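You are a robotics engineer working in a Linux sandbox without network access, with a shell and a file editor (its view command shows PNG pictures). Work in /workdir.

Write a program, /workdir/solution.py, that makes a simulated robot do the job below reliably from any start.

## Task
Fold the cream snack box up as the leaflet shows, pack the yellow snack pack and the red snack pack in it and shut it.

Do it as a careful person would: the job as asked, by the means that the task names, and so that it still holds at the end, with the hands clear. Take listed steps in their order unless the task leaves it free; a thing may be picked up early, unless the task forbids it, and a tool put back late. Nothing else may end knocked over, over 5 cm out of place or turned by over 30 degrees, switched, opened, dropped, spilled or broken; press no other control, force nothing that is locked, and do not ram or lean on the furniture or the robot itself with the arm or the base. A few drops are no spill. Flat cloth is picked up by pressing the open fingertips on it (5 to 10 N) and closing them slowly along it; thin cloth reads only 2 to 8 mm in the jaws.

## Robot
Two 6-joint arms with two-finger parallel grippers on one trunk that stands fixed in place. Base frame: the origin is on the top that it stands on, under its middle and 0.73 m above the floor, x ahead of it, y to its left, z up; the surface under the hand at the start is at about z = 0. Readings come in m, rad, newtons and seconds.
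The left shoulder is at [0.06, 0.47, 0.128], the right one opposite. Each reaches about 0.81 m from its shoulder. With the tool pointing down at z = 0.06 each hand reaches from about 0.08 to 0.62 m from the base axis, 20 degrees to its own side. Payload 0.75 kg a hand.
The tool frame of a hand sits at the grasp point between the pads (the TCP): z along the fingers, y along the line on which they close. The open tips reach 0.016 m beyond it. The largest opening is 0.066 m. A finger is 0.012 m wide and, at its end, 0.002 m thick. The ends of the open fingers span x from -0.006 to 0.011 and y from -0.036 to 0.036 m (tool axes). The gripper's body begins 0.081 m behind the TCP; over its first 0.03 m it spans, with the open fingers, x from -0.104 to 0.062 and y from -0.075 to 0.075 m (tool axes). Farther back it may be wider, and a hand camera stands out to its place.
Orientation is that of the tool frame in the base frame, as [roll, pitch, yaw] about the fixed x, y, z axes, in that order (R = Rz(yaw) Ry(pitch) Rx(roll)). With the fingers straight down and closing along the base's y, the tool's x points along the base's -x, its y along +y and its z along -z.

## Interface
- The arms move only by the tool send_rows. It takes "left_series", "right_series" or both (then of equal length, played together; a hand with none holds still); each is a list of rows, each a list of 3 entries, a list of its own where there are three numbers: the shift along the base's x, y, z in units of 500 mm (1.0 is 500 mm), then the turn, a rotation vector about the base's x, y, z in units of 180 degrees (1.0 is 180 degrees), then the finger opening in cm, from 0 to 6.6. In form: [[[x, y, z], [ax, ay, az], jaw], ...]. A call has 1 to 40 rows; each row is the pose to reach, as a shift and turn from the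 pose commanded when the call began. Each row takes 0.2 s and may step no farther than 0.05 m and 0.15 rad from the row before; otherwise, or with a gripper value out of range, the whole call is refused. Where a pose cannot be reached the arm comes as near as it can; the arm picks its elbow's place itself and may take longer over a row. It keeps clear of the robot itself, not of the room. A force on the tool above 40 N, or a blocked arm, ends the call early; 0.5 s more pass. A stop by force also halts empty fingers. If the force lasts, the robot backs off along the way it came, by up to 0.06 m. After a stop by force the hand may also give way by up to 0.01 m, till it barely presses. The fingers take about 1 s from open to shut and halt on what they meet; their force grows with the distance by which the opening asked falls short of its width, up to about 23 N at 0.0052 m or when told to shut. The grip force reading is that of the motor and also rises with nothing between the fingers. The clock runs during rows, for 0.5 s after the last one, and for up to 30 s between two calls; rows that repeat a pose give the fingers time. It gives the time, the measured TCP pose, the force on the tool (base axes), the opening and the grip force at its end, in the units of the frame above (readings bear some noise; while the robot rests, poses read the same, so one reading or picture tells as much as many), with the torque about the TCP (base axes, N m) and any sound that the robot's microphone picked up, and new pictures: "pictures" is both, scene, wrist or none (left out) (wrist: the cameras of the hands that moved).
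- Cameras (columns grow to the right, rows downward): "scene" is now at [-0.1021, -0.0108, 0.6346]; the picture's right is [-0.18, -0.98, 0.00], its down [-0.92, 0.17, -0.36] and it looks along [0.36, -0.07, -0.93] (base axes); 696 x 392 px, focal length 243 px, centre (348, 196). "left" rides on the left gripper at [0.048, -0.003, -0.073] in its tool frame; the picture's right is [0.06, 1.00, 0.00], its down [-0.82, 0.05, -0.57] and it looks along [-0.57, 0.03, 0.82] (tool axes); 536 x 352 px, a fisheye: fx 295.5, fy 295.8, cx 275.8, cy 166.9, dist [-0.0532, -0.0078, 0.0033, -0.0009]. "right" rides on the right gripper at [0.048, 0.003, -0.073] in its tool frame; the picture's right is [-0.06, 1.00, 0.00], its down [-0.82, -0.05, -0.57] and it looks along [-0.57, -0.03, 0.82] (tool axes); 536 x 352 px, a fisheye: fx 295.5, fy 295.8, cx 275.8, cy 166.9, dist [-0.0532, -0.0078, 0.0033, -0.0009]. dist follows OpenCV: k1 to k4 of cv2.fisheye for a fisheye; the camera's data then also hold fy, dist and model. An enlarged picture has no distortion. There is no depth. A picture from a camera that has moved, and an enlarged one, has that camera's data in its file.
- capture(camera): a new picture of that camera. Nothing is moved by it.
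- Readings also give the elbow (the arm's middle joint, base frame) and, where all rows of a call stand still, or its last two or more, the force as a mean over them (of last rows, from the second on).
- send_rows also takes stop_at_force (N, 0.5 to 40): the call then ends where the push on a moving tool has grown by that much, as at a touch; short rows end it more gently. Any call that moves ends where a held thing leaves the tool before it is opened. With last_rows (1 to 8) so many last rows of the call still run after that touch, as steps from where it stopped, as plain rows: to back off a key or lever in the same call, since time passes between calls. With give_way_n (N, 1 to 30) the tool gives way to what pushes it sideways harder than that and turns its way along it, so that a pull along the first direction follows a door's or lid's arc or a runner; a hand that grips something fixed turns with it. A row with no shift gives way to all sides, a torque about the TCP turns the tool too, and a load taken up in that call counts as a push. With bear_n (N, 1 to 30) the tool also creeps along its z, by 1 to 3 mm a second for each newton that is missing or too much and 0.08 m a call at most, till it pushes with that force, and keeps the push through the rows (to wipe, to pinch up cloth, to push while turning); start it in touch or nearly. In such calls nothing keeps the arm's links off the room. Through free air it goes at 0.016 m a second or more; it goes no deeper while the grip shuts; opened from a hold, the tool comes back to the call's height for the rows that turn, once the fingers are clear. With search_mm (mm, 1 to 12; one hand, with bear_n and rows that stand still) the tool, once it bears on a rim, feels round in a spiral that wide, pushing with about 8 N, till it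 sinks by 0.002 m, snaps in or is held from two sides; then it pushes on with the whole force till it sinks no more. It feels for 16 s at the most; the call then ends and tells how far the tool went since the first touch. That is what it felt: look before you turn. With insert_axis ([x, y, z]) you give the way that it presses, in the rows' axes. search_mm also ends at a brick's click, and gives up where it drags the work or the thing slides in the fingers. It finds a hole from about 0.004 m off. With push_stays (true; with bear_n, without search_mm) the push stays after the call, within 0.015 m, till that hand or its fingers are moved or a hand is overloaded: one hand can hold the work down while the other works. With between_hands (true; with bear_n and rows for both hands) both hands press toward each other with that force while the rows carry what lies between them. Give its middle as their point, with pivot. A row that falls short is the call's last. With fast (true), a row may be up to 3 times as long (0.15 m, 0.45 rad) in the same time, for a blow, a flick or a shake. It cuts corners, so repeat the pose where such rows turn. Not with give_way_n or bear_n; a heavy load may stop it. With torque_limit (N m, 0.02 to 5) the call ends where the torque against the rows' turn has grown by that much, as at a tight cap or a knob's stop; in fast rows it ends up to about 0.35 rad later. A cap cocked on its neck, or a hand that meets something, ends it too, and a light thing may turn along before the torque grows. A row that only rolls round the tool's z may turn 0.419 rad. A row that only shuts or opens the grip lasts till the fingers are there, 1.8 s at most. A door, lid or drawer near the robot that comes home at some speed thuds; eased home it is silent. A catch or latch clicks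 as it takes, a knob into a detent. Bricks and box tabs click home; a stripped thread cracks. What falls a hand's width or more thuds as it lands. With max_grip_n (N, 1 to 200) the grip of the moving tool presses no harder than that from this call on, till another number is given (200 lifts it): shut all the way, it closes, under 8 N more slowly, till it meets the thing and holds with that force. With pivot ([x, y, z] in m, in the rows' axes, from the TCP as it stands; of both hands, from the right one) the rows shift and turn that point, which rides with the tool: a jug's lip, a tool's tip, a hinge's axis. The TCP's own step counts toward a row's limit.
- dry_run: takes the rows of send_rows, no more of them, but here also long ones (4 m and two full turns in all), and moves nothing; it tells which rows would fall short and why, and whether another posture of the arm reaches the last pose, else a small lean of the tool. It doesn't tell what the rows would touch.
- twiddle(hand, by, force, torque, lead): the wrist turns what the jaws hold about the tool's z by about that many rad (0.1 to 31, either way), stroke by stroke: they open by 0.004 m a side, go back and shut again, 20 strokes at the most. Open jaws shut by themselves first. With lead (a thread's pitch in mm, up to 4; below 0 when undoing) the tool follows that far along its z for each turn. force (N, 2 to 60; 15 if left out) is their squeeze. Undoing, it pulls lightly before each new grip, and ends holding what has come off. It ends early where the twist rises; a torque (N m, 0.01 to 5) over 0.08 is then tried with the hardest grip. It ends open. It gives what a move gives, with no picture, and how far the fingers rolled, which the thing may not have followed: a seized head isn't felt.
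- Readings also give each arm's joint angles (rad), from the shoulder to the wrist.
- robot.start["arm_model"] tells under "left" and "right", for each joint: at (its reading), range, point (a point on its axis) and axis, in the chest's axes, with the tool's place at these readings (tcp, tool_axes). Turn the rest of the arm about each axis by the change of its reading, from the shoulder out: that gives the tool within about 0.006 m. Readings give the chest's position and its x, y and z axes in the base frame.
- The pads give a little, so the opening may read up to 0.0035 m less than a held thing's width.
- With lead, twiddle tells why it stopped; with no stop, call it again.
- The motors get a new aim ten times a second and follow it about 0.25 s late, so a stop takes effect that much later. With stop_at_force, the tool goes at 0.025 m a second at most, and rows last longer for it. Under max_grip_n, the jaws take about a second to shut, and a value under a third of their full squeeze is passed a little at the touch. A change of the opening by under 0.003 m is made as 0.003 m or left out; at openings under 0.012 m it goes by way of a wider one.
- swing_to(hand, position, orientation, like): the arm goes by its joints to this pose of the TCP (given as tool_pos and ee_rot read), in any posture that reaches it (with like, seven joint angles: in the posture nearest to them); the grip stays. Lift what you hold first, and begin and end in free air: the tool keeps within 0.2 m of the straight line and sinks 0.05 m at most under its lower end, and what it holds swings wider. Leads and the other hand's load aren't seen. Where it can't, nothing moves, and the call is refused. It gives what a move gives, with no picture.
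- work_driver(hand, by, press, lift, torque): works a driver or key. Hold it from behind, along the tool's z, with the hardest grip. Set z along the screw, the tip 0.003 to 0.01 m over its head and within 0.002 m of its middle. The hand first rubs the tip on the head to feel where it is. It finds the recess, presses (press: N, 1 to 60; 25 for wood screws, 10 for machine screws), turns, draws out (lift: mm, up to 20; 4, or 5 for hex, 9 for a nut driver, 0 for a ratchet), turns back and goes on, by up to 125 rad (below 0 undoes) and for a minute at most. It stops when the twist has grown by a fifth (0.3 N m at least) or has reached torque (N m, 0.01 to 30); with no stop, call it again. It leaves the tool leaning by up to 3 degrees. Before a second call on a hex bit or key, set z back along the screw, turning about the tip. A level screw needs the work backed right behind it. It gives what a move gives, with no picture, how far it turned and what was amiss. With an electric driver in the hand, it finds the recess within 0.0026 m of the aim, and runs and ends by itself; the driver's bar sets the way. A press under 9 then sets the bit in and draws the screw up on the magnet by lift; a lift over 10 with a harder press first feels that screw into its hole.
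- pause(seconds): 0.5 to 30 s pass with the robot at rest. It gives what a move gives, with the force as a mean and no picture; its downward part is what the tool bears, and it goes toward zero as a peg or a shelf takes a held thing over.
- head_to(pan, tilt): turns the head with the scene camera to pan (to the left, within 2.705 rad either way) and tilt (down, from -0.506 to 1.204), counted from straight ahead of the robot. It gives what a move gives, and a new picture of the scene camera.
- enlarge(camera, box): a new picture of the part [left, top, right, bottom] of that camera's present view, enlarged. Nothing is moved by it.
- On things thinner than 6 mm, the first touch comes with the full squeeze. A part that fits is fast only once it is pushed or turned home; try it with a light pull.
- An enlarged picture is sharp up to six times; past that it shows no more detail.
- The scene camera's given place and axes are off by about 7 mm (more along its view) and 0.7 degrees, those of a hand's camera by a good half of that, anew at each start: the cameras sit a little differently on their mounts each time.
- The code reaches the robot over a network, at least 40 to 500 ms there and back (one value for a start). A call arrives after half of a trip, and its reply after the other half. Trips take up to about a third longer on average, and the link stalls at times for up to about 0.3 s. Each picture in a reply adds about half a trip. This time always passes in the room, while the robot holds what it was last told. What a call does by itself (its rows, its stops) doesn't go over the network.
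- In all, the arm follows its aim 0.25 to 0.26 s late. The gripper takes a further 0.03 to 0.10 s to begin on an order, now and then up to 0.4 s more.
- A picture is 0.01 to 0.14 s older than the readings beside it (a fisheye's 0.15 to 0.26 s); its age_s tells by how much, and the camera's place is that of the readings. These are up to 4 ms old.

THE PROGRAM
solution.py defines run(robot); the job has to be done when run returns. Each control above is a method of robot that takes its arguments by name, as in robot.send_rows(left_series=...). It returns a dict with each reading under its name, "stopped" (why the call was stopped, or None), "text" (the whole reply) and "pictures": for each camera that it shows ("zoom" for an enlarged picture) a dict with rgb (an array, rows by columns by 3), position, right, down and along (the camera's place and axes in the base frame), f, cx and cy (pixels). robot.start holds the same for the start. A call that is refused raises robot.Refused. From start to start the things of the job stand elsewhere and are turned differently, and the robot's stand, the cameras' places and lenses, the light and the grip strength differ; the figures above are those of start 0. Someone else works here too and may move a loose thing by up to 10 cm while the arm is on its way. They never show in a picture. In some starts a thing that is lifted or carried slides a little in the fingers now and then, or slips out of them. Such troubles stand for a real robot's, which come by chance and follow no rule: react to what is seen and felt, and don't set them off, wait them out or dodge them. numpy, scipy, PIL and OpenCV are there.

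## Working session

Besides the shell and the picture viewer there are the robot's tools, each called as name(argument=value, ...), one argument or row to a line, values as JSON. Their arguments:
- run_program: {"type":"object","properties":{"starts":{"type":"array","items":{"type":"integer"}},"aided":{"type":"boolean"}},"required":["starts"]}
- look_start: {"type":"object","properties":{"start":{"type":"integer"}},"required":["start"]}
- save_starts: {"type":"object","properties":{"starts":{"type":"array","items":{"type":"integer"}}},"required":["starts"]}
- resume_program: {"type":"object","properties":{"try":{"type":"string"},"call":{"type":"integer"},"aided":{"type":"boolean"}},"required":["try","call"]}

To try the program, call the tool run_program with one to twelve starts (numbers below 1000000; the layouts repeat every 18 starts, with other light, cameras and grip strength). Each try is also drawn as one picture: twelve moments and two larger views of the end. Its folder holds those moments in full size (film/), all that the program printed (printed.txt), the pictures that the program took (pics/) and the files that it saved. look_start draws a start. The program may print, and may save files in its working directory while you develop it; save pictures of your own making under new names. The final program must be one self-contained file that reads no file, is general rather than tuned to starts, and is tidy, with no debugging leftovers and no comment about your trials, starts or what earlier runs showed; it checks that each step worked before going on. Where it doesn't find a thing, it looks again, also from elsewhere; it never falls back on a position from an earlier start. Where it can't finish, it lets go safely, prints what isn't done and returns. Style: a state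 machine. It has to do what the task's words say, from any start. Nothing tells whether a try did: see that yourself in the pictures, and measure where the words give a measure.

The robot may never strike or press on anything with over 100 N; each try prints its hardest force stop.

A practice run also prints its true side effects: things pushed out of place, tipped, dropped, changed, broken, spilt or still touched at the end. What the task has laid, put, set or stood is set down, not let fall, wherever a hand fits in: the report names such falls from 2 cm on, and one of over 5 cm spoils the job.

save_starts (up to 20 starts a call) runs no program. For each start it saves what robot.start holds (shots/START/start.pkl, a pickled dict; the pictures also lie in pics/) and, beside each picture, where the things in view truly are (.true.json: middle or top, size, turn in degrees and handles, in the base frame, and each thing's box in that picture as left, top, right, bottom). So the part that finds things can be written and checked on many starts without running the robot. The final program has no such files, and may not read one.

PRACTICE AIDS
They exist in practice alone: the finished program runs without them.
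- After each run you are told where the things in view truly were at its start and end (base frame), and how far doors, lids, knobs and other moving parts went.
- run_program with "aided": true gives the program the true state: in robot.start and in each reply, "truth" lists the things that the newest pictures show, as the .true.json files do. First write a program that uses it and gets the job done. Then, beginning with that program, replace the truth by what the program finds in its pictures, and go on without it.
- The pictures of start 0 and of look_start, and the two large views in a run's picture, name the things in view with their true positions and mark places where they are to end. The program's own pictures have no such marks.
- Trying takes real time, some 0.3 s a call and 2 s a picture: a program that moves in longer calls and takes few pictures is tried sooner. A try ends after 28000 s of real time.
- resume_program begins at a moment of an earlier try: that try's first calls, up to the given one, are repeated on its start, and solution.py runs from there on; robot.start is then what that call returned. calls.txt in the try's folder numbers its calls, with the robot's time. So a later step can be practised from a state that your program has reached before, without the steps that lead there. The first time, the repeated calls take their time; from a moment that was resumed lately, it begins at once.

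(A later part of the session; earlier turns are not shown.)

```bash
cd /workdir && cat src/g_fold.py src/h_lid.py src/i_shut.py
```

```text
# ---------------------------------------------------------------- folding the tray

HOOK, WIDE = .05, .064


def rests_at(peak):
    """The angle to which a crease springs back."""
    return .63 * (peak - 14)


class Edgewise(Step):
    """A step in which one finger of the open hand works on the free edge of a row of panels."""

    def __init__(self, world, names, short):
        super().__init__(world)
        self.names, self.last, self.short = names, names[-1], short
        self.outward = self.box.R @ np.r_[PANELS[self.last][2], 0]
        self.alongs = (0,) if names == FRONT else (-.04, 0, .04)

    def held_opposite(self, lead):
        x, y = -np.array(PANELS[self.last][2])
        if x:
            return self.held(lead, np.array([-15, 15, 45]) * x, (-45, 0, 45))
        return self.held(lead, (-35, 0, 35), np.array([-30, 10, 50]) * y, (0, 10 * y))


class Lift(Edgewise):
    """Push a fingertip against the edge of flat card and raise it by friction; `shares` part the bend."""

    def __init__(self, world, shares, angle, push, short=0.):
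        super().__init__(world, list(shares), short)
        self.shares, self.angle, self.push = shares, angle, push
        self.expected = {name: share * angle / 3 for name, share in shares.items()}
        boxes = [self.bent(t) for t in (0, angle / 2, angle)]
        strokes = [(along, [Key(box[self.last].at(along, box[self.last].high[1], .002) + self.outward * (gap - HOOK / 2), box)
                            for box, gap in zip(boxes, (.012, 0, 0))], *astride(self.outward, (8, 14), 8)) for along in self.alongs]
        self.roles = self.held_opposite(Role(strokes, HOOK, family(self.names[0])))

    def bent(self, angle):
        return self.box.bent({name: share * angle for name, share in self.shares.items()})

    def play(self, lead, hold):
        pusher, holder, outward, push = lead.arm, hold.arm, self.outward, self.push
        tip = finger(lead.R, HOOK, outward)

        def behind(angle):
            return behind_edge(self.bent(angle)[self.last], lead.label, tip, outward, 0., self.short)

        start = (behind(0) + outward * 9 * MM) * [1, 1, 0]
        self.take_up(hold, pusher, start, lead.R, HOOK)
        edge = behind(0) * [1, 1, 0] + Z * (sole(tip) + self.press(pusher, start, 6, tip))
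        self.rig.move({pusher: [Way(edge + outward * 5 * MM, force=-outward * push / 3 - Z * 4),
                                Way(edge, force=-outward * push * .8 - Z * 3), Way(edge, force=-outward * push - Z * 2)],
                       holder: [Way(force=holder.force + outward * push * t) for t in (.1, .3, .5)]}, step=None)
        self.note('pushed', pusher)
        for part in np.split(np.linspace(0, self.angle, 9)[1:], 2):
            pusher.move([Way(edge + behind(angle) - behind(0), force=-outward * push) for angle in part], step=None)
            self.note('lift', pusher)
        here = pusher.pose()[0]
        self.rig.move({pusher: [Way(here, force=np.zeros(3)), Way(edge + outward * 12 * MM + Z * (here[2] - edge[2]) * .6)],
                       holder: [Way(force=-Z * HOLD_FORCE)]}, step=.01)
        self.leave(pusher, holder)


class Raise(Edgewise):
    """Hook a finger under an edge and carry it up and over through the key angles.

    `pushes` gives the force by the whole bend. With `jam` it goes on with that force where ears are in the way.
    """

    def __init__(self, world, names, keys, pushes, hold, expected, short=0., jam=0, step=5, edgewise=11):
        super().__init__(world, names, short)
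        self.pushes, self.hold, self.jam, self.edgewise = pushes, hold, jam, edgewise
        self.boxes, self.expected = self.through(names, keys, step), expected
        strokes = [(along, [Key(box[self.last].at(along, box[self.last].high[1] - .01) + self.outward * (gap - HOOK / 2), box)
                            for box, gap in zip(spread_over(self.boxes, 4), (.02, .008, .004, 0))],
                    *astride(self.outward, (8, 16) if self.box.angles[names[0]] < 20 else (-4, 6, 16), 12)) for along in self.alongs]
        self.roles = self.held_opposite(Role(strokes, HOOK, family(names[0])))

    def play(self, lead, hold):
        pusher, outward, edge, now = lead.arm, self.outward, self.box[self.last], self.box.bend(self.names)
        tip, rise = finger(lead.R, HOOK, outward), np.zeros(3)
        first = np.clip(edge.at(0, edge.high[1] - self.short, -CARD / 2)[2], 0, 16 * MM)

        def way(box, load=1.):
            panel, bend = box[self.last], box.bend(self.names)
            p = behind_edge(panel, lead.label, tip, outward, np.interp(bend, (45, 75), (first, 16 * MM)), self.short)
            force = (panel.inner * np.interp(bend, *self.pushes) * np.interp(bend - now, (0, 20), (.25, 1))
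                     - panel.out * np.interp(bend, (40, 100), (self.edgewise, 0)))
            return Way(p + rise, force=force * load)

        start = way(self.box).p + outward * 10 * MM
        self.take_up(hold, pusher, start, lead.R, HOOK)
        if first < 14 * MM:
            rise = Z * self.press(pusher, start * [1, 1, 0], 5, tip)
            pusher.go(way(self.box).p + outward * 3 * MM, force=-outward * 6 - Z * 4)
        else:
            pusher.go(start)
        self.note('hooked', pusher)
        for part in np.array_split(self.boxes, 2):
            pusher.move([way(box) for box in part], step=None)
            self.note('raise', pusher)
        last = self.boxes[-1]
        if self.jam:
            goal = way(last)
            pusher.go(force=unit(goal.force) * self.jam)
            for _ in range(10):
                self.note('jam', pusher)
                if (pusher.pose()[0] - goal.p) @ unit(goal.force) > 2 * MM:
                    break
                self.rig.call('pause', seconds=.5)
            pusher.move([goal])
        self.rig.call('pause', seconds=self.hold)
        self.note('held', pusher)
        pusher.move([way(last.bent({name: last.angles[name] * part for name in self.names}), load)
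                     for part, load in np.linspace((1, .6), (.45, 0), 10)], step=None)
        self.leave(pusher, hold.arm)


class Ear(Step):
    """Carry an ear round its upright crease, pushing low so that the side stays as it stands."""

    def __init__(self, world, name, angle):
        super().__init__(world)
        self.name, self.angle, self.expected = name, angle, {name: rests_at(angle)}
        side, end, _ = name.split()
        boxes, strokes = [self.box.bent({name: t}) for t in np.linspace(self.box.angles[name], angle, 4)], []
        for facing in 8, 22:
            outward = unit(-self.box.bent({name: facing})[name].inner * [1, 1, 0])
            keys = [Key(box[name].at(0, .042, -gap) * [1, 1, 0] + Z * .016 - outward * WIDE / 2, box)
                    for box, gap in zip(boxes, (.018, .008, .014, .02))]
            strokes.append((outward, keys, *astride(outward, (0, 8, 16), 4)))
        self.roles = self.held(Role(strokes, WIDE, [name, f'{side} side']), np.array([20, -15, -50]) * SIDES[side],
                               np.array([-40, 5, 50]) * (1 if end == 'front' else -1), weight=.05)

    def play(self, lead, hold):
        pusher, R, name = lead.arm, lead.R, self.name
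        now, tip = self.box.angles[name], finger(R, WIDE, lead.label)

        def way(angle, force):
            panel = self.box.bent({name: angle})[name]
            slant = R[:, 2] @ panel.out / -R[2, 2]
            p = behind_face(panel, -np.sign(panel.along[2]) * 13 * MM, np.clip(.042 + .014 * slant, .03, .05), tip)
            return Way(p + Z * max(0, 11 * MM + sole(tip) - p[2]), force=panel.inner * force)

        start = way(now, 0).p - self.box[name].inner * 12 * MM
        self.take_up(hold, pusher, start, R, WIDE)
        pusher.go(start)
        pusher.move([way(t, np.interp(t, (now, now + 20, self.angle + 1), (0, 1.5, 4.5))) for t in np.linspace(now, self.angle, 21)], step=None)
        self.rig.call('pause', seconds=5)
        self.note('held', pusher)
        pusher.move([way(t, 0) for t in np.linspace(self.angle, 60, 10)], step=None)
        self.leave(pusher, hold.arm)


class Roll(Step):
    """Push the inner wall over with one finger, catch the front wall with the other, and pinch till the tabs click."""

    expected = LATCHED

    def __init__(self, world):
        super().__init__(world)
        self.outward, now = -self.box.R @ Y, [0, self.box.angles['wall top'], self.box.angles['inner wall']]
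        self.boxes = self.through(FRONT, np.maximum([(91, 20, 18), (90, 75, 20), (90, 90, 30), (90, 90, 62)], now), 8)
        self.leans = [turn(self.box.R @ X, np.interp(box.bend(FRONT), (185, 212, 240), (18, 0, -17))) for box in self.boxes]
        keys = [Key(box['inner wall'].at(0, .032, -.004) + lean @ self.outward * half, box, lean)
                for box, lean, half in zip(spread_over(self.boxes, 4), spread_over(self.leans, 4), (.042, .028, .022, .016))]
        keys.append(Key(self.box.at(0, -83, 14), self.box.bent(self.expected), turn(self.box.R @ X, -10)))
        self.roles = self.held(Role([(None, keys, *astride(self.outward))], .04, FRONT + ['left front ear', 'right front ear', 'floor']),
                               (-40, 0, 40), (20, 55), (0, 40))

    def play(self, lead, hold):
        pusher, upright, outward, ways = lead.arm, lead.R, self.outward, []
        for box, lean in zip(self.boxes, self.leans):
            R, inner, bend, width = lean @ upright, box['inner wall'], box.bend(FRONT), .056
            reach = np.interp(bend, (190, 240), (.035, .041))
            for _ in range(3 if bend > 170 else 0):
                p = behind_face(inner, 0, reach, finger(R, width, -outward))
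                width -= short_of(box['front wall'], p, finger(R, width, outward))
            width = min(.056, width + np.interp(bend, (170, 200), (.016, 0)))
            force = inner.inner * np.interp(bend, (90, 140, 185, 205), (1, 6, 7, 0)) - Z * np.interp(bend, (185, 205, 245), (0, 8, 11))
            ways.append(Way(behind_face(inner, 0, reach, finger(R, width, -outward)), R, width, force))
        start = ways[0].p + outward * 12 * MM
        self.take_up(hold, pusher, start, ways[0].R, .056)
        pusher.go(start)
        pusher.move(ways, step=None)
        self.note('roll', pusher)
        pusher.settle()
        clicks, pusher.bias = self.rig.clicks, np.zeros(6)
        pusher.go(pusher.pose()[0], force=-Z * 3)
        self.note('eased', pusher)
        pusher.go(width=0.)
        self.rig.call('pause', seconds=1)
        self.note('pinch', pusher)
        for lean in 10, 15:
            if self.rig.clicks == clicks:
                pusher.go(pusher.pose()[0] + outward * 2 * MM, upright, force=-Z * 3)
                pusher.go(pusher.pose()[0], force=-Z * 12)
                pusher.go(pusher.pose()[0], turn(self.box.R @ X, -lean) @ upright, force=-Z * 10)
                self.note('rocked', pusher)
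        pusher.go(force=np.zeros(3), width=.03)
        self.leave(pusher, hold.arm)


# ---------------------------------------------------------------- the lid's wings and flap

# The stages of a crimp: the wing's angle, the slant of the jaws to the lid, how far in the rear finger
# bears (mm), how far it leans the lid, and the push along the lid (N).
CRIMP = ((0, 48, 20, 0, 0), (0, 48, 23, 5, 0), (0, 48, 34, 5, 1), (80, 52, 43, 5, 3), (90, 55, 50, 5, 5), (100, 55, 59, 5, 6),
         (112, 61, 58, 5, 3), (130, 71, 57, 5, 2), (150, 81, 55, 5, 2), (168, 86, 53, 5, 1))


def endwise(outward, normal, end, tilts, best):
    """Orientations with the jaws on either face, pointing at a crease or tilted towards its end, and their costs."""
    ways = np.array(list(itertools.product((1, -1), tilts)), float)
    tools = [frame(-outward * np.cos(t) - end * np.sin(t), normal * flip) for flip, t in zip(ways[:, 0], np.radians(ways[:, 1]))]
    return np.array(tools), .01 * np.abs(np.abs(ways[:, 1]) - best)


class Twist(Step):
    """Take a wing or the flap between the fingers and turn it about its crease."""

    def __init__(self, world, name, angle):
        super().__init__(world)
        self.name, self.angle, panel, up = name, angle, self.box[name], self.box['lid'].out
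        self.rest = rests_at(angle - 12) if angle > self.box.angles[name] else self.box.angles[name] * .8
        self.expected = {name: self.rest, 'back wall': self.box.angles['back wall'] * (.7 if name == 'lid flap' else 1)}
        end, tilts, along = (panel.along, (-36, -18, 0, 18, 36), 0.) if name == 'lid flap' else (up, (35, 50, 62, 74), np.sign(panel.along @ up) * .04)
        keys = [Key(panel.at(along, .06) + up * .03 * (name != 'lid flap'), self.box)] + [
            Key(box[name].at(along, .016), box, R) for box, R in map(self.swung, np.linspace(self.box.angles[name], angle, 4))]
        self.roles = self.held(Role([(along, keys, *endwise(panel.out, panel.inner, end, tilts, 0))], .02, ['lid', name]),
                               (-50, 0, 50), (-50, 0, 40), weight=.05)

    def swung(self, angle):
        """The box with the panel at this angle, and the turn that takes it there; the lid goes back as the flap bends."""
        name = self.name
        back = min(max(angle - self.box.angles[name], 0) * .16 * (name == 'lid flap'), max(self.box.angles['back wall'] - 15, 0))
        box = self.box.bent({name: angle, 'back wall': self.box.angles['back wall'] - back})
        return box, box[name].axes @ self.box[name].axes.T

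    def play(self, lead, hold):
        pusher, now = lead.arm, self.box.angles[self.name]

        def way(angle, width, back=0.):
            box, rotation = self.swung(angle)
            return Way(box[self.name].at(lead.label, .014) - rotation @ lead.R[:, 2] * back, rotation @ lead.R, width)

        self.take_up(hold, pusher, way(now, 0, .06).p, lead.R, .04)
        pusher.move([way(now, .04, .06), way(now, .04), way(now, .006)])
        pusher.move([way(angle, .006) for angle in np.linspace(now, self.angle, 25)], step=None)
        self.rig.call('pause', seconds=4)
        self.note('twisted', pusher)
        pusher.go(width=.016)
        pusher.move([way(angle, .016) for angle in np.linspace(self.angle, self.rest, 8)] + [way(self.rest, .03), way(self.rest, .03, .06)])
        self.leave(pusher, hold.arm)


class Crimp(Step):
    """With one finger behind the lid, wedge a standing wing over with the other; then roll on and pinch."""

    def __init__(self, world, name, narrowest):
        super().__init__(world)
        self.name, self.narrowest, self.expected = name, narrowest, {name: 95}
        flat, up = self.box.bent({name: 0})[name], self.box['lid'].out
        strokes = [(along, [self.stages(along)[i][0] for i in (0, 2, 4, 6, 8, 10)], *endwise(-flat.inner, flat.out, up, (0, 20, 35, 50, 60), 30))
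                   for along in (0., np.sign(flat.along @ up) * .025)]
        self.roles = self.held(Role(strokes, OPEN, LID + [name]), (-50, 0, 50), (-30, 20, 55), (0, 55), .2)

    def stages(self, along):
        """For the approach and each stage: the key, the opening of the jaws and their push."""
        stages, name, now = [], self.name, self.box.angles[self.name]
        for angle, slant, reach, lean, push in CRIMP:
            slant -= np.clip(64 - now, 0, 10) * (angle < 90)
            box = self.box.bent({'back wall': self.box.angles['back wall'] + lean, 'lid': self.box.angles['lid'] + lean / 2})
            flat, bent = box.bent({name: 0})[name], box.bent({name: max(angle, now)})
            rotation = turn(flat.along, slant) @ box.move('lid')[0] @ self.box.move('lid')[0].T
            line, behind = turn(flat.along, slant) @ flat.out, flat.at(along, -reach * MM, -CARD / 2)
            width = OPEN if angle <= 100 else (bent[name].at(along, flat.high[1], -CARD / 2) - behind) @ line
            stages.append((Key(behind + line * width / 2, bent, rotation), width, -flat.out * push))
        first = stages[0][0]
        return [(first._replace(p=first.p - first.turn @ self.box['lid'].inner * .035), OPEN, np.zeros(3))] + stages

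    def play(self, lead, hold):
        pusher, holder = lead.arm, hold.arm
        start, *ways = (Way(key.p, key.turn @ lead.R, width if width == OPEN else max(width - 7 * MM, self.narrowest), force)
                        for key, width, force in self.stages(lead.label))
        self.take_up(hold, pusher, start.p, start.R, OPEN)
        pusher.move([start])
        for way in ways:
            self.rig.move({pusher: [way], holder: [Way(force=-Z * 25 - way.force * [1, 1, 0] * .8)]}, step=.004)
            self.note('crimp', pusher)
        self.rig.call('pause', seconds=4)
        self.rig.move({pusher: [Way(force=np.zeros(3))], holder: [Way(force=-Z * HOLD_FORCE)]})
        pusher.move([Way(ways[5].p, ways[5].R, OPEN), ways[0], start], step=.01)
        self.leave(pusher, holder)


# ---------------------------------------------------------------- packing and shutting

CARRY_HEIGHT, TUCK_WIDTH = .085, .043


class Pack(Step):
    """Take a pack by its width and lay it lengthwise in the box, x mm from the middle."""

    def __init__(self, world, colour, xs):
        super().__init__(world)
        self.colour, self.xs, (centre, axes, _) = colour, xs, world.things[colour][0]
        least, strokes = np.degrees(wrap(2 * (self.box.yaw - np.arctan2(axes[1, 0], axes[0, 0]))) / 2), []
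        tools, costs = astride(axes[:, 0], tilts=(-32, -18, 0, 18, 32), weight=.8)
        for x, angle in itertools.product(xs, (least, least - 180, least + 180)):
            keys = self.keys(centre, x, angle)
            strokes.append(((x, angle), keys, tools, costs + abs(angle) / 900))
        self.roles = Role(strokes, PACK[0], ['floor', 'left side', 'right side'], ['board', *COLOURS]),

    def cast(self, R=np.eye(3), t=np.zeros(3), bound=np.inf):
        """The pack stays where it is while the box is shifted."""
        world = self.world.imagined(self.box.placed(*(R @ self.box.centre + t)[:2], self.box.yaw + rotvec(R)[2]))
        return cast(world, Pack(world, self.colour, self.xs).roles, bound=bound)

    def keys(self, centre, x, angle):
        grip, goal = centre - Z * 2 * MM, self.box.at(x, 10, 12)
        return ([Key(grip, self.box)] + [Key((grip + (goal - grip) * t) * [1, 1, 0] + Z * CARRY_HEIGHT, self.box, turn(Z, angle * t))
                                         for t in np.linspace(0, 1, 5)] + [Key(goal, self.box, turn(Z, angle))])

    def play(self, lead):
        (x, angle), arm, (centre, axes, _) = lead.label, lead.arm, self.world.things[self.colour][0]
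        self.hover(arm, centre, lead.R, OPEN, .045)
        arm.settle()
        seen = read_label(self.world.hand_view(arm)[0], self.colour, centre + axes @ [0, -LABEL_OFF, PACK[2] / 2])
        turned = np.degrees(rotvec(seen[1] @ axes.T)[2]) if seen else 0
        if not seen or np.linalg.norm(seen[0] - centre) > .015 or abs(turned) > 10:
            raise Retry(f'the {self.colour} snack pack is not where it was')
        self.note('seen %s %.1f' % ((seen[0] - centre) * 1e3, turned), arm)
        grip, *carried, laid = (Way(key.p, key.turn @ turn(Z, turned) @ lead.R) for key in self.keys(seen[0], x, angle - turned))
        arm.go(grip.p + Z * .025, grip.R)
        arm.settle(MM)
        arm.go(grip.p)
        arm.go(width=0., max_grip_n=14)
        if abs(arm.opening() - PACK[0]) > 6 * MM:
            raise Retry(f'the {self.colour} snack pack is not between the fingers')
        arm.bias = np.zeros(6)
        arm.move(carried, step=.03, carrying=True)
        arm.settle()
        self.note('over', arm)
        arm.move([Way(laid.p + Z * 8 * MM), Way(laid.p, force=-Z * 3)], carrying=True)
        arm.go(width=.062, force=np.zeros(3), max_grip_n=200)
        self.leave(arm)


class Shut(Step):
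    """One hand lowers the lid and then backs the box; the other holds it first, and then tucks the flap in."""

    expected = dict(zip(LID, (88, 92, 87)))

    def __init__(self, world):
        super().__init__(world)
        now, back = self.box.angles['lid'], self.box.R @ Y
        self.boxes = self.through(LID[:2], np.maximum([(66, 30), (84, 39), (90, 46), (90, 56)], (0, now)), 6)
        self.leans = [turn(self.box.R @ X, -np.interp(box.bend(LID[:2]), (60, 135), (56, 40))) for box in self.boxes]
        self.early = sum(box.angles['lid'] <= max(46, now) + .01 for box in self.boxes)
        pokers = np.array([turn(back, tilt) @ turn(Z, roll) @ frame(-Z, back) for tilt in (0, -20, 20) for roll in range(0, 360, 30)])
        keys = [Key(behind_face(box['lid'], 0, .085, finger(lean @ pokers[0])) - box['lid'].inner * .004, box, lean)
                for i in (0, self.early // 2, self.early - 1, -1) for box, lean in [(self.boxes[i], self.leans[i])]]
        tucks = [key for key, *_ in self.tucking(self.box)]
        keys = [keys[0]._replace(p=self.clear_behind(keys[0].p)), *keys[1:], Key(self.box.at(0, 100, 30), tucks[4].box, self.leans[-1])]
        pinches = []
        for side, sign in SIDES.items():
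            tools, costs = astride(self.box.R @ X * sign, tilts=(-44, -32, 32, 44), weight=0)
            fit = (tools[:, 2, 0] > 0) & (tools[..., 2] @ back > 0)
            pinches.append((side, [Key(self.box.at(94 * sign, -38, 30), key.box) for key in keys[:3]], tools[fit], costs[fit]))
        self.roles = (Role([(None, keys, pokers, np.repeat([0, .1, .1], 12))], 0., LID),
                      Role(pinches, .01, ['floor', 'left side', 'right side', 'left front ear', 'right front ear'] + FRONT,
                           meets=[(0, 0), (1, 0), (2, 0)]),
                      Role([(None, [key._replace(p=key.p + Z * .004) for key in tucks[:5:2]], *astride(back, weight=.6))],
                           TUCK_WIDTH, LID[1:] + FRONT, meets=[(3, 0), (4, 0), (4, 2)]))

    def clear_behind(self, p):
        back = self.box.R @ Y
        return p + back * (((self.box.corners(family('lid')) - p) @ back).max() + .022)

    @staticmethod
    def tucking(standing):
        """The key, the opening of the jaws and their push at each stage, astride the flap's crease."""
        stages, now, across = [], min(standing.angles['lid flap'], 80), standing.R @ X
        for lid, flap, push in ((56, now, 0), (62, now + 4, 0), (68, 85, 3), (70, 106, 6), (81, 106, 6)):
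            box = standing.bent(dict(zip(LID, (90, lid, flap))))
            low, top = box['lid flap'].at(0, .025, -CARD / 2), box['lid']
            out, inner = (low - top.at(0, 0, -CARD / 2)) @ top.axes[:, 1:]
            out -= np.sqrt((TUCK_WIDTH - 1.5 * MM) ** 2 - inner ** 2)
            high = top.at(0, out, -CARD / 2)
            _, y, z = (high - low) @ box.R
            stages.append((Key((low + high) / 2, box, turn(across, np.degrees(np.arctan2(z, y)))), TUCK_WIDTH,
                           box['lid flap'].inner * push - Z * min(push, 1.5)))
        for lid, press in (82, 2), (89, 3):
            box, lean = standing.bent(dict(zip(LID, (90, lid, 90)))), turn(across, 10)
            stages.append((Key(box['lid'].at(0, out + .002, -CARD / 2) - lean @ box.R @ Y * .032, box, lean), WIDE, -Z * press))
        return stages

    def play(self, lead, pinch, tuck):
        pusher, holder, world, spot = lead.arm, pinch.arm, self.world, self.box.at(94 * SIDES[pinch.label], -38, 30)
        ways = [Way(behind_face(box['lid'], 0, .085, finger(lean @ lead.R)), lean @ lead.R, 0., box['lid'].inner * 3)
                for box, lean in zip(self.boxes, self.leans)]
        start = self.clear_behind(ways[0].p)
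        self.hover(holder, spot, pinch.R, .03)
        self.hover(pusher, start, ways[0].R)
        world.confirm()
        holder.go(spot)
        holder.settle()
        holder.go(width=0.)
        holder.go(force=-Z * 8)
        pusher.go(start)
        pusher.move(ways[:self.early], step=None)
        self.note('lowered', pusher)
        holder.move([Way(force=np.zeros(3)), Way(width=.02), Way(spot - pinch.R[:, 2] * .07)])
        pusher.move(ways[self.early - 1:], step=None)

        def stages():
            world.look(dict(zip(LID[:2], (90, 56))), wary=False)
            if np.linalg.norm(world.box.centre - self.box.centre) > .04 or world.box.bend(LID[:2]) < 125:
                raise Retry('the lid has not come down')
            return [Way(key.p, key.turn @ world.box.R @ self.box.R.T @ tuck.R, width, force) for key, width, force in self.tucking(world.box)]

        world.box = self.boxes[-1].bent({'lid': 47})
        first, second, *_ = stages()
        self.hover(holder, first.p, first.R, TUCK_WIDTH, .04)
        holder.move([first, second], step=.01)
        self.note('astride', holder)
        _, _, *rest = stages()
        back, behind = world.box.R @ Y, behind_face(world.box.bent({'back wall': 90})['back wall'], 0, .03, finger(pusher.R))
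        pusher.move([Way(pusher.p + Z * .012, force=np.zeros(3)), Way(behind + back * .025 + Z * .06), Way(behind + back * .02), Way(behind)])
        for i, way in enumerate(rest):
            self.rig.move({holder: [way], pusher: [Way(force=-back * max(way.force @ back - 1.5, 0))]}, step=.005)
            if i in (1, 2):
                pusher.settle()
                holder.settle()
            self.note('tuck', holder)
        pusher.go(pusher.p + back * .015)
        world.box = world.box.bent(self.expected)
        self.leave(pusher, holder)


class PressShut(Step):
    """Press down a lid whose flap is in."""

    expected = Shut.expected

    def __init__(self, world):
        super().__init__(world)
        self.spot = self.box.at(0, -58, 54)
        self.roles = Role([(None, [Key(self.spot + Z * .025, self.box)], POKERS[0], 6 * POKERS[1])], 0., LID),

    def play(self, lead):
        self.hover(lead.arm, self.spot, lead.R)
        self.world.confirm()
        lead.arm.move([Way(self.spot + Z * .035), Way(self.spot + Z * sole(finger(lead.R)), force=-Z * 4)], step=.006)
        self.leave(lead.arm)
```

```bash
cd /workdir && cat src/j_shift.py src/k_job.py; cat dev/reg.py dev/f1.py dev/lk.py dev/c1.py dev/v5.py
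```

```text
# ---------------------------------------------------------------- shifting the box to where the hands get at it

EASY, HARD, HOPELESS = .9, 2.5, 12  # costs of a step


def walls(box):
    return [name for name in ('left side', 'right side') if box.angles[name] > 75] + ['front wall'] * bool(latched(box))


class Drag(Step):
    """Slide the box with a fingertip on each of two panels that lie flat."""

    def __init__(self, world, goal):
        super().__init__(world)
        self.goal, boxes = goal, [self.box.toward(goal, t) for t in (0, .5, 1)]
        flat = [name for name in PANELS if self.box.corners([name])[:, 2].max() < 5 * MM]
        spots = [(x, y) for name, ys in (('inner wall', [-168]), ('floor', [-45, 45]), ('lid', [170, 230])) if name in flat
                 for y in ys for x in (-50, 50)]
        strokes = [(spot, [Key(box.at(*spot, 3), box) for box in boxes], *POKERS) for spot in spots]
        self.roles = [Role(strokes, 0., flat, meets=[(k, k) for k in range(len(boxes) + 1)])] * 2

    @staticmethod
    def jointly(lead, helper):
        return .1 * (150 / (np.hypot(*np.subtract(lead, helper)) + 1)) ** 2

    def play(self, *parts):
        for arm, spot, R in parts:
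            self.hover(arm, self.box.at(*spot, 3), R)
        self.world.confirm()
        n, ways = int(max(np.linalg.norm(self.goal.at(*spot) - self.box.at(*spot)) for _, spot, _ in parts) / .008) + 3, {}
        for arm, spot, _ in parts:
            self.press(arm, self.box.at(*spot, 3), 7)
            shifts = [self.box.toward(self.goal, t).at(*spot) - self.box.at(*spot) for t in np.linspace(0, 1, n)]
            ways[arm] = [Way(arm.p + b, force=arm.force + unit(b - a + Z * 1e-9) * 4) for a, b in zip(shifts, shifts[1:])]
        self.rig.move(ways, step=None)
        self.world.box = self.goal
        self.rig.move({arm: [Way(arm.pose()[0], force=-Z * 5), Way(force=np.zeros(3)), Way(arm.pose()[0] + Z * .01)] for arm in ways})
        self.leave(*ways)


class Carry(Step):
    """Slide the box by one of its walls."""

    def __init__(self, world, goal):
        super().__init__(world)
        self.goal, strokes = goal, []
        for name, along in itertools.product(walls(self.box), (0, -.045, .045)):
            label, lean = (name, (along, .032, .0034 * (name == 'front wall'))), 90 - self.box.angles[name]
            tools, costs = astride(unit(-self.box[name].inner * [1, 1, 0]), (lean,), lean)
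            strokes.append((label, self.keys(*label, 5), tools, costs + 2 * abs(along)))
        touched = walls(self.box) + (['left front ear', 'right front ear'] + FRONT) * bool(latched(self.box))
        self.roles = Role(strokes, .02, touched, world.packed()),

    def keys(self, name, grip, count):
        return [Key(box[name].at(*grip), box, box.R @ self.box.R.T) for box in (self.box.toward(self.goal, t) for t in np.linspace(0, 1, count))]

    def play(self, lead):
        arm, (grip, *ways) = lead.arm, (Way(key.p, key.turn @ lead.R) for key in self.keys(*lead.label, 16))
        self.hover(arm, grip.p, grip.R, .03)
        self.world.confirm()
        arm.go(grip.p + Z * .025)
        arm.settle()
        arm.move([grip])
        arm.go(width=0.)
        if not .5 * MM < arm.opening() < 16 * MM:
            raise Retry('the wall is not between the fingers')
        arm.move(ways)
        arm.settle()
        arm.go(width=.024)
        self.world.box = self.goal
        self.leave(arm)


def box_gap(world, boxes, R, t):
    """The least gap round the box in these states, were it turned and shifted; flat card passes under the robot."""
    points = np.vstack([box.rim()[0][::4] for box in boxes])
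    points = points[np.unique((points / .004).round(), axis=0, return_index=True)[1]]
    at = points @ np.swapaxes(R, -1, -2) + t[..., None, :]
    return np.minimum(distance(at, world.but(*world.packed())).min(-1), from_robot(at[..., points[:, 2] > 6 * MM, :]).min(-1, initial=1) - 4 * MM)


def site_cost(step, R, t):
    """What it costs to have the box there during the step: what is worked on has to lie on the table."""
    lead = step.roles[0]
    low = step.box.corners(['floor', *lead.touched])
    at = low[low[:, 2] < .02] @ np.swapaxes(R, -1, -2) + t[..., None, :]
    return crowding(box_gap(step.world, lead.boxes, R, t), .02) + crowding(step.world.on_table(at).min(-1))


def shifts_for(step, cost, later):
    """Places to which the box can slide and at which the step would cost clearly less, with their totals, best first.

    A place counts for more where the later steps can be done as well.
    """
    world, box, found = step.world, step.box, []
    floor = min(box_gap(world, [box], np.eye(3), np.zeros(3)), 8 * MM) - 2 * MM

    def weigh(candidates, best):
        turns = wrap(candidates[:, 2] - box.yaw)
        R = about(2, turns)
        t = candidates * [1, 1, 0] - R @ box.centre
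        fixed = .35 + np.linalg.norm(candidates[:, :2] - box.centre[:2], axis=1) + .1 * np.abs(turns) + site_cost(step, R, t)
        good = []
        for i in np.argsort(fixed):
            bound, goal = min(best + .6, cost) - fixed[i], box.placed(*candidates[i])
            more, parts = step.cast(R[i], t[i], bound) if bound > 0 else (0, None)
            if parts and box_gap(world, [box.toward(goal, part) for part in np.linspace(.1, 1, 8)], np.eye(3), np.zeros(3)) > floor:
                best = min(best, fixed[i] + more)
                good.append((fixed[i] + more, i))
        for total, i in sorted(good)[:120]:
            for k, other in enumerate(later):
                room_left = EASY - site_cost(other, R[i], t[i])
                total -= .85 ** k * (room_left - other.cast(R[i], t[i], room_left)[0] if room_left > 0 else 0)
            found.append((total, tuple(candidates[i])))
        return best

    least = weigh(places(np.arange(.07, .3, .025), np.arange(-.3, .31, .025), box.yaw + np.radians(np.arange(-105, 106, 15))), cost)
    if found:
        weigh(around(np.array(min(found)[1]), .01, 1, .1), least)
    return [(total, box.placed(*place)) for total, place in sorted(found)]


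# ---------------------------------------------------------------- which steps are due
# Each function gives, by name, the steps that the box as it stands calls for; `tries` counts those that were made.

def lies_flat(world, tries, name):
    """Whether an edge is too low to get a finger under; after each lift, that is tried all the same."""
    panel = world.box[name]
    return panel.at(0, panel.high[1], -CARD / 2)[2] < 4 * MM and tries[Lift, name] <= tries[Raise, name]


def sides_due(world, tries):
    steps = {}
    for side in SIDES:
        name = f'{side} side'
        if lies_flat(world, tries, name):
            steps[name] = Lift(world, {name: 1}, 30, 26)
        elif world.box.angles[name] < 82 - 4 * tries[Raise, name]:
            expected = {name: 88, f'{side} front ear': -20, f'{side} back ear': -20}
            steps[name] = Raise(world, [name], [(149,)], ((135, 148), (8, 10)), 10, expected, jam=20)
    return steps


def ears_due(world, tries):
    """The ears, back ones first; then the sides once more, which have given way a little."""
    angles = world.box.angles
    for end in 'back', 'front':
        steps = {name: Ear(world, name, min(157 + 5 * tries[Ear, name], 165))
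                 for name in (f'left {end} ear', f'right {end} ear') if angles[name] < 86 - 3 * tries[Ear, name]}
        if steps:
            return steps
    return {f'{name} again': Raise(world, [name], [(94 + 5 * n,)], ((0, 100), (4, 4)), .5, {name: 88})
            for name in ('left side', 'right side') for n in [tries[Raise, f'{name} again']] if angles[name] < 86 - 2 * n}


def front_due(world, tries):
    if latched(world.box):
        return {}
    if lies_flat(world, tries, 'inner wall'):
        step = Lift(world, dict(zip(FRONT, (0, .45, .55))), 22, 24, 3 * MM)
    elif world.box.angles['front wall'] < 30:
        step = Raise(world, FRONT, [(20, 10, 14), (60, 10, 14), (92, 12, 14)], ((0, 100), (4, 4.5)), 3, dict(zip(FRONT, (49, 3, 6))), 3 * MM)
    else:
        step = Roll(world)
    return {'inner wall': step}


def back_due(world, tries):
    if world.box.angles['back wall'] > 33 and world.box.bend(LID[:2]) > 52:
        return {}
    manner = dict(short=4 * MM, step=2, edgewise=9) if world.box.corners(['lid flap'])[:, 2].max() < 8 * MM else dict(short=2 * MM, step=3, edgewise=4)
    return {'lid flap': Raise(world, LID, [(15, 17, 1), (50, 22, 1), (92, 24, 1), (92, 45, 1)], ((0, 100), (1.5, 2)), 3,
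                              dict(zip(LID, (42, 21, 0))), **manner)}


def wings_due(world, tries):
    return {name: Twist(world, name, 125) if world.box.angles[name] < 52 else Crimp(world, name, .007 if tries[Crimp, name] else .018)
            for name in ('left lid wing', 'right lid wing') if world.box.angles[name] < 87}


def flap_due(world, tries):
    name = 'lid flap'
    return {name: Twist(world, name, min(128 + 6 * tries[Twist, name], 140))} if world.box.angles[name] < 55 else {}


def packs_due(world, _):
    for colour, other in itertools.permutations(COLOURS):
        if colour in world.things and not world.well_laid(colour):
            return {colour: Pack(world, colour, (-36 * np.sign(world.across_box(other)),) if other in world.packed() else (-36, 36))}
    return {}


def lid_due(world, _):
    bend = world.box.bend(LID[:2])
    return {} if bend > 177 else {'lid': PressShut(world) if bend > 165 else Shut(world)}


# ---------------------------------------------------------------- the state machine

SIGHTS = 10
State = collections.namedtuple('State', 'aim due limit following')
STATES = {
    'survey': State('finding the box and the snack packs', None, 4, 'calibrate'),
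    'calibrate': State('finding where the hands truly are', None, 12, 'sides'),
    'sides': State('raising the sides', sides_due, 20, 'ears'),
    'ears': State('folding the ears in', ears_due, 28, 'front'),
    'front': State('rolling the front wall in', front_due, 20, 'back'),
    'back': State('raising the back wall', back_due, 12, 'wings'),
    'wings': State('folding the wings in', wings_due, 20, 'flap'),
    'flap': State('folding the flap in', flap_due, 10, 'pack'),
    'pack': State('packing the snack packs', packs_due, 16, 'shut'),
    'shut': State('shutting the lid', lid_due, 14, 'check'),
    'check': State('seeing that the lid stays shut', None, 6, 'done'),
}


class Job(Hands):
    """Each pass through a state does the one step that is due, sees what came of it and names the next state."""

    def __init__(self, world):
        super().__init__(world)
        self.state, self.pending, self.shifts = 'survey', {}, 0
        self.visits, self.tries = collections.Counter(), collections.Counter()
        self.sights, self.visited = {arm.side: [] for arm in self.rig.arms}, {arm.side: [] for arm in self.rig.arms}

    def run(self):
        handlers, troubled = {'survey': self.survey, 'calibrate': self.calibrate, 'pack': self.pack, 'check': self.check}, False
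        while self.state != 'done':
            self.visits[self.state] += 1
            if self.visits[self.state] > STATES[self.state].limit:
                raise GiveUp('it went wrong too often')
            try:
                if troubled:
                    self.recover()
                troubled, self.state = False, handlers.get(self.state, self.work)()
            except Retry as trouble:
                print(f'While {STATES[self.state].aim}: {trouble}')
                troubled = True

    def ahead(self):
        """The present state and those that follow it."""
        return list(STATES.values())[list(STATES).index(self.state):]

    def recover(self):
        self.withdraw()
        if self.state != 'survey':
            self.world.look(self.pending)

    def survey(self):
        for arm in self.rig.arms:
            self.park(arm)
        self.world.find_blank()
        self.world.find_surroundings()
        return 'calibrate'

    def calibrate(self):
        for arm in self.rig.arms:
            sights, visited = self.sights[arm.side], self.visited[arm.side]
            if len(sights) < SIGHTS:
                fresh = []
                for q in self.world.viewpoints(arm, visited, SIGHTS - len(sights)):
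                    visited.append(q)
                    self.travel(arm, q - arm.offset, OPEN)
                    sight = self.world.sight(arm)
                    if sight:
                        fresh.append(sight)
                        calibrate(arm, sights + fresh)
                self.park(arm)
                self.world.confirm()
                sights += fresh
                while len(sights) > 3 and (misses := calibrate(arm, sights)).max() > 3:
                    del sights[np.argmax(misses)]
                return 'calibrate'
        self.world.look()
        return 'sides'

    def work(self):
        """Do the easiest of the steps that are due, or first shift the box to where it is easier."""
        steps = STATES[self.state].due(self.world, self.tries)
        if not steps:
            return STATES[self.state].following
        plans = {name: (cost + site_cost(step, np.eye(3), np.zeros(3)), parts)
                 for name, step in steps.items() for cost, parts in [step.cast(bound=HOPELESS)]}
        name = min(plans, key=lambda name: plans[name][0])
        step, (cost, parts) = steps[name], plans[name]
        shift = self.plan_shift(step, cost) if cost > (EASY, HARD, HARD, np.inf)[self.shifts] else None
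        self.told(name, step, cost, parts, shift)
        if shift:
            (step, parts), self.shifts = shift, self.shifts + 1
        elif cost >= HOPELESS:
            raise GiveUp('the hands cannot get at the box')
        else:
            self.tries[type(step), name], self.shifts = self.tries[type(step), name] + 1, 0
        self.pending = step.expected
        step.play(*parts)
        self.world.look(step.expected)
        return self.state

    def pack(self):
        for colour in COLOURS:
            self.world.find_pack(colour)
        state = self.work()
        if state != 'pack':
            self.world.things = {name: solids for name, solids in self.world.things.items() if name not in COLOURS}
        return state

    def check(self):
        self.rig.call('pause', seconds=10)
        self.world.look(Shut.expected)
        return 'shut' if lid_due(self.world, self.tries) else 'done'

    def outlook(self, step, count=6):
        """The steps that would follow this one if all went as expected."""
        world, steps = self.world.imagined(self.world.box.bent(step.expected)), []
        for state in self.ahead()[:-1]:
            while len(steps) < count and (due := state.due(world, self.tries)):
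                steps.append(next(iter(due.values())))
                world = world.imagined(world.box.bent(steps[-1].expected))
                if not steps[-1].expected:
                    break
        return steps

    def plan_shift(self, step, cost):
        """The move that takes the box to the best place for this step, and the hands' parts in it; or None."""
        best = np.inf, None
        for total, goal in shifts_for(step, cost, self.outlook(step))[:40]:
            if total < best[0]:
                move = (Carry if walls(self.world.box) else Drag)(self.world, goal)
                effort, parts = move.cast(bound=min(cost / 2 + .3, HARD, best[0] - total))
                best = (total + effort, (move, parts)) if parts else best
        return best[1]


def run(robot):
    job = Job(World(Rig(robot)))
    try:
        job.run()
        print('The box is folded, packed and shut.')
    except GiveUp as reason:
        try:
            job.withdraw()
        except Retry as trouble:
            print(f'The hands could not be drawn back: {trouble}')
        print(f'Stopped, as {reason}. Not done:', '; '.join(state.aim for state in job.ahead()))
# regression over saved looks: prints only errors
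import sys;sys.path.insert(0,'dev')
from lk import *
for run in sys.argv[1:]:
    run,*rng=run.split(':');prev={};o=[];t0=time.time();n=0
    for f in sorted(glob.glob(run+'/look*.pkl')):
        d,v=load(f);k=int(f[-8:-4]);before=Box.of(d['before']).bent(prev);prev=dict(d['A']);e=d['expected'] or {}
        if rng and not int(rng[0])<=k<=int(rng[1]): continue
        v.learn_card(before);n+=1
        fits=[fit_box(v,g,e) for g in [before]+[before.bent(e)]*bool(e)];sc=[Outline(v,b).score(v) for b in fits];b=fits[np.argmax(sc)];T=d['fresh']
        err=['%s%.0f(%.0f)'%(SHORT[c],T[c],b.angles[c]) for c in T if abs(T[c]-b.angles[c])>3 and c not in FRONT[1:]]
        if all(c in T for c in FRONT[1:]) and abs(sum(T[c]-b.angles[c] for c in FRONT[1:]))>3: err.append('TI%.0f(%.0f)'%(sum(T[c] for c in FRONT[1:]),b.bend(FRONT[1:])))
        sh=Outline(v,b).share(v)[0];amb=len(fits)>1 and np.abs(fits[0].state()-fits[1].state()).max()>10
        if err or sh<.75 or amb and abs(sc[0]-sc[1])<8: o.append('%d: %s s%.2f%s'%(k,' '.join(err),sh,' d%.0f'%(sc[1]-sc[0]) if amb else ''))
    print(run[5:],'%.1fs'%((time.time()-t0)/max(n,1)),' | '.join(o),flush=True)
import sys;sys.path.insert(0,'dev')
from lk import *
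def st(b): return ' '.join('%s%.0f'%(SHORT[k],a) for k,a in b.angles.items() if abs(a)>1.5)
def crop(v,b,names,k=3,m=14):
    u=v.project(b.corners(names));x0,x1,y0,y1=(int(max(0,t)*k) for t in (u.real.min()-m,u.real.max()+m,u.imag.min()-m,u.imag.max()+m));return lambda bb:draw(v,bb,k)[y0:y1,x0:x1]
if __name__=='__main__':
  ims=[]
  for f in sys.argv[2:]:
    d,v=load(f);before=Box.of(d["before"]);v.learn_card(before);e=d['expected'] or {};true=Box.of(d['est']).bent(d['A']);c=crop(v,true,[n for k in e for n in family(k)] or PANELS)
    for g in before,before.bent(e):
        b=fit_box(v,g,e);print(' ->',st(b),'%.1f'%Outline(v,b).score(v));ims.append(c(b))
    print('true',st(true),'%.1f'%Outline(v,true).score(v));ims.append(c(true))
  sheet(ims,3,h=int(sys.argv[1]))
import pickle,glob,sys,time
exec(''.join(open(f).read() for f in sorted(glob.glob('src/[a-e]_*.py'))))
np.set_printoptions(precision=1,suppress=True,linewidth=200)
SHORT={'left side':'LS','right side':'RS','left front ear':'LF','right front ear':'RF','left back ear':'LB','right back ear':'RB','front wall':'F','wall top':'T','inner wall':'I','back wall':'B','lid':'L','lid flap':'P','left lid wing':'LW','right lid wing':'RW'}
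def load(f):
    d=pickle.load(open(f,'rb'));v=View(dict(d['pic'],rgb=cv2.imdecode(d['png'],1)),d['p'],d['R']);v.free=cv2.imdecode(d['free'],0);return d,v
def draw(v,box,k=1):
    o=Outline(v,box);im=cv2.resize(v.rgb[...,::-1],None,fx=k,fy=k,interpolation=cv2.INTER_CUBIC);c=o.clarity(v)
    im=(im*(.6+.4*cv2.resize(v.free,im.shape[1::-1]))[...,None]).astype(np.uint8)
    for u,w,cc in zip(o.at,o.weight,c):
        if w>0: cv2.circle(im,(int((u.real+.5)*k*16-8),int((u.imag+.5)*k*16-8)),14,(0,200,0) if cc>.3 else (0,0,255),-1,cv2.LINE_AA,4)
    return im
def sheet(ims,cols,out='pics/a.png',h=None):
    H=h or max(i.shape[0] for i in ims);ims=[cv2.resize(i,(i.shape[1]*H//i.shape[0],H),interpolation=cv2.INTER_AREA) for i in ims]
    rows=[np.hstack(ims[i:i+cols]) for i in range(0,len(ims),cols)];W=max(r.shape[1] for r in rows)
    cv2.imwrite(out,np.vstack([np.pad(r,((0,0),(0,W-r.shape[1]),(0,0))) for r in rows]))
if __name__=='__main__':
    ims=[]
    for f in sys.argv[2:]:
        d,v=load(f);ims.append(draw(v,Box.of(d['est'])));print(f[-8:-4],v.rgb.shape,'%.1fs'%d['t'],end=' ')
    sheet(ims,int(sys.argv[1]))
import sys;sys.path.insert(0,'dev')
from plan import *
from lk import draw,sheet
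class RB:
    Refused=KeyError
for n in 6,24:
    D=pickle.load(open(f'runs/011_start{n}/data.pkl','rb'));rb=RB();rb.start=D[0]['r'];rig=Rig(rb);w=World(rig);w0=world_of(6);w.box,w.things=w0.box,w0.things
    S={'left':[],'right':[]};t=time.time();o=''
    for d in D:
        rig.reply=d['r'];rig.call=lambda *a,**k:dict(pictures={d['h']:d['pic']});arm=getattr(rig,d['h']);r=w.sight(arm);o+='-' if r is None else d['h'][0]
        if r: S[arm.side].append(r)
    print(n,o,'%.0fs'%(time.time()-t))
    for arm in rig.arms:
        m=calibrate(arm,S[arm.side]);print(arm.side,np.degrees(arm.offset),arm.shift*1e3,arm.mount[:3]*1e3,np.sort(m)[::-1][:8],np.median(m).round(1))
        print('   std mm',np.array([np.sqrt(np.trace(np.linalg.inv(s[5].T@s[5])[:3,:3]))*1e3 for s in S[arm.side]]))
import sys;sys.path.insert(0,'dev')
from plan import *
import types
S=[(n,pickle.load(open(f'runs/074_start{n}/data.pkl','rb'))) for n in (4,5,8,13,14,15)]+[(n,None) for n in (0,1,2,3,7,9,10,11,12,16,17,6)]
for n,D in S[int(sys.argv[1])::2]:
    st=pickle.load(open(f'shots/{n}/start.pkl','rb'));T=D['T'] if D else truth(n);pic=D['scene'] if D else st['pictures']['scene']
    w=World(Rig(types.SimpleNamespace(start=D['reply'] if D else st)));v=w.head=w.head_view(pic);t=time.time();B=T['cream snack box']
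    anywhere = places(np.arange(-.05, .4, .015), np.arange(-.42, .43, .015), np.radians(np.arange(0, 360, 5)))
    b=w.box=search_box(v,Box(.15,0.,0.),anywhere,.015,40);o=[n,'box e%.0f %.2f %.0fs'%(np.linalg.norm(b.centre-B['centre'])*1e3,Outline(v,b).share(v)[0],time.time()-t)]
    lines = np.array([(d * np.cos(a), d * np.sin(a), a) for a in np.radians(np.arange(-18, 19, 1.5)) for d in np.arange(.2, .6, .01)])
    o+=['edge']+['%.2f:%.0f'%(s,1e3*(p[0]*np.cos(p[2])+p[1]*np.sin(p[2]))) for s,p in search(v,*SHAPES['edge'],lines,.01,6)[:2]]
    c=(np.array(T['red snack pack']['centre'])+T['yellow snack pack']['centre'])/2;near=np.arange(-.12,.12,.012)
    for k,nm,C in ('box leaflet','leaflet',places(np.arange(.25, .65, .012), np.arange(-.55, .55, .012), np.radians(np.arange(-130, -49, 4)))),('small board','board',places(c[0]+near,c[1]+near,np.radians(np.arange(0,180,5)))):
        o+=[nm]+['%.2f:e%.0f'%(s,1e3*np.linalg.norm(p[:2]-T[k]['centre'][:2]) if k in T else -1) for s,p in search(v,*SHAPES[nm],C,.012,4)[:2]]
    print(*o,flush=True)
```

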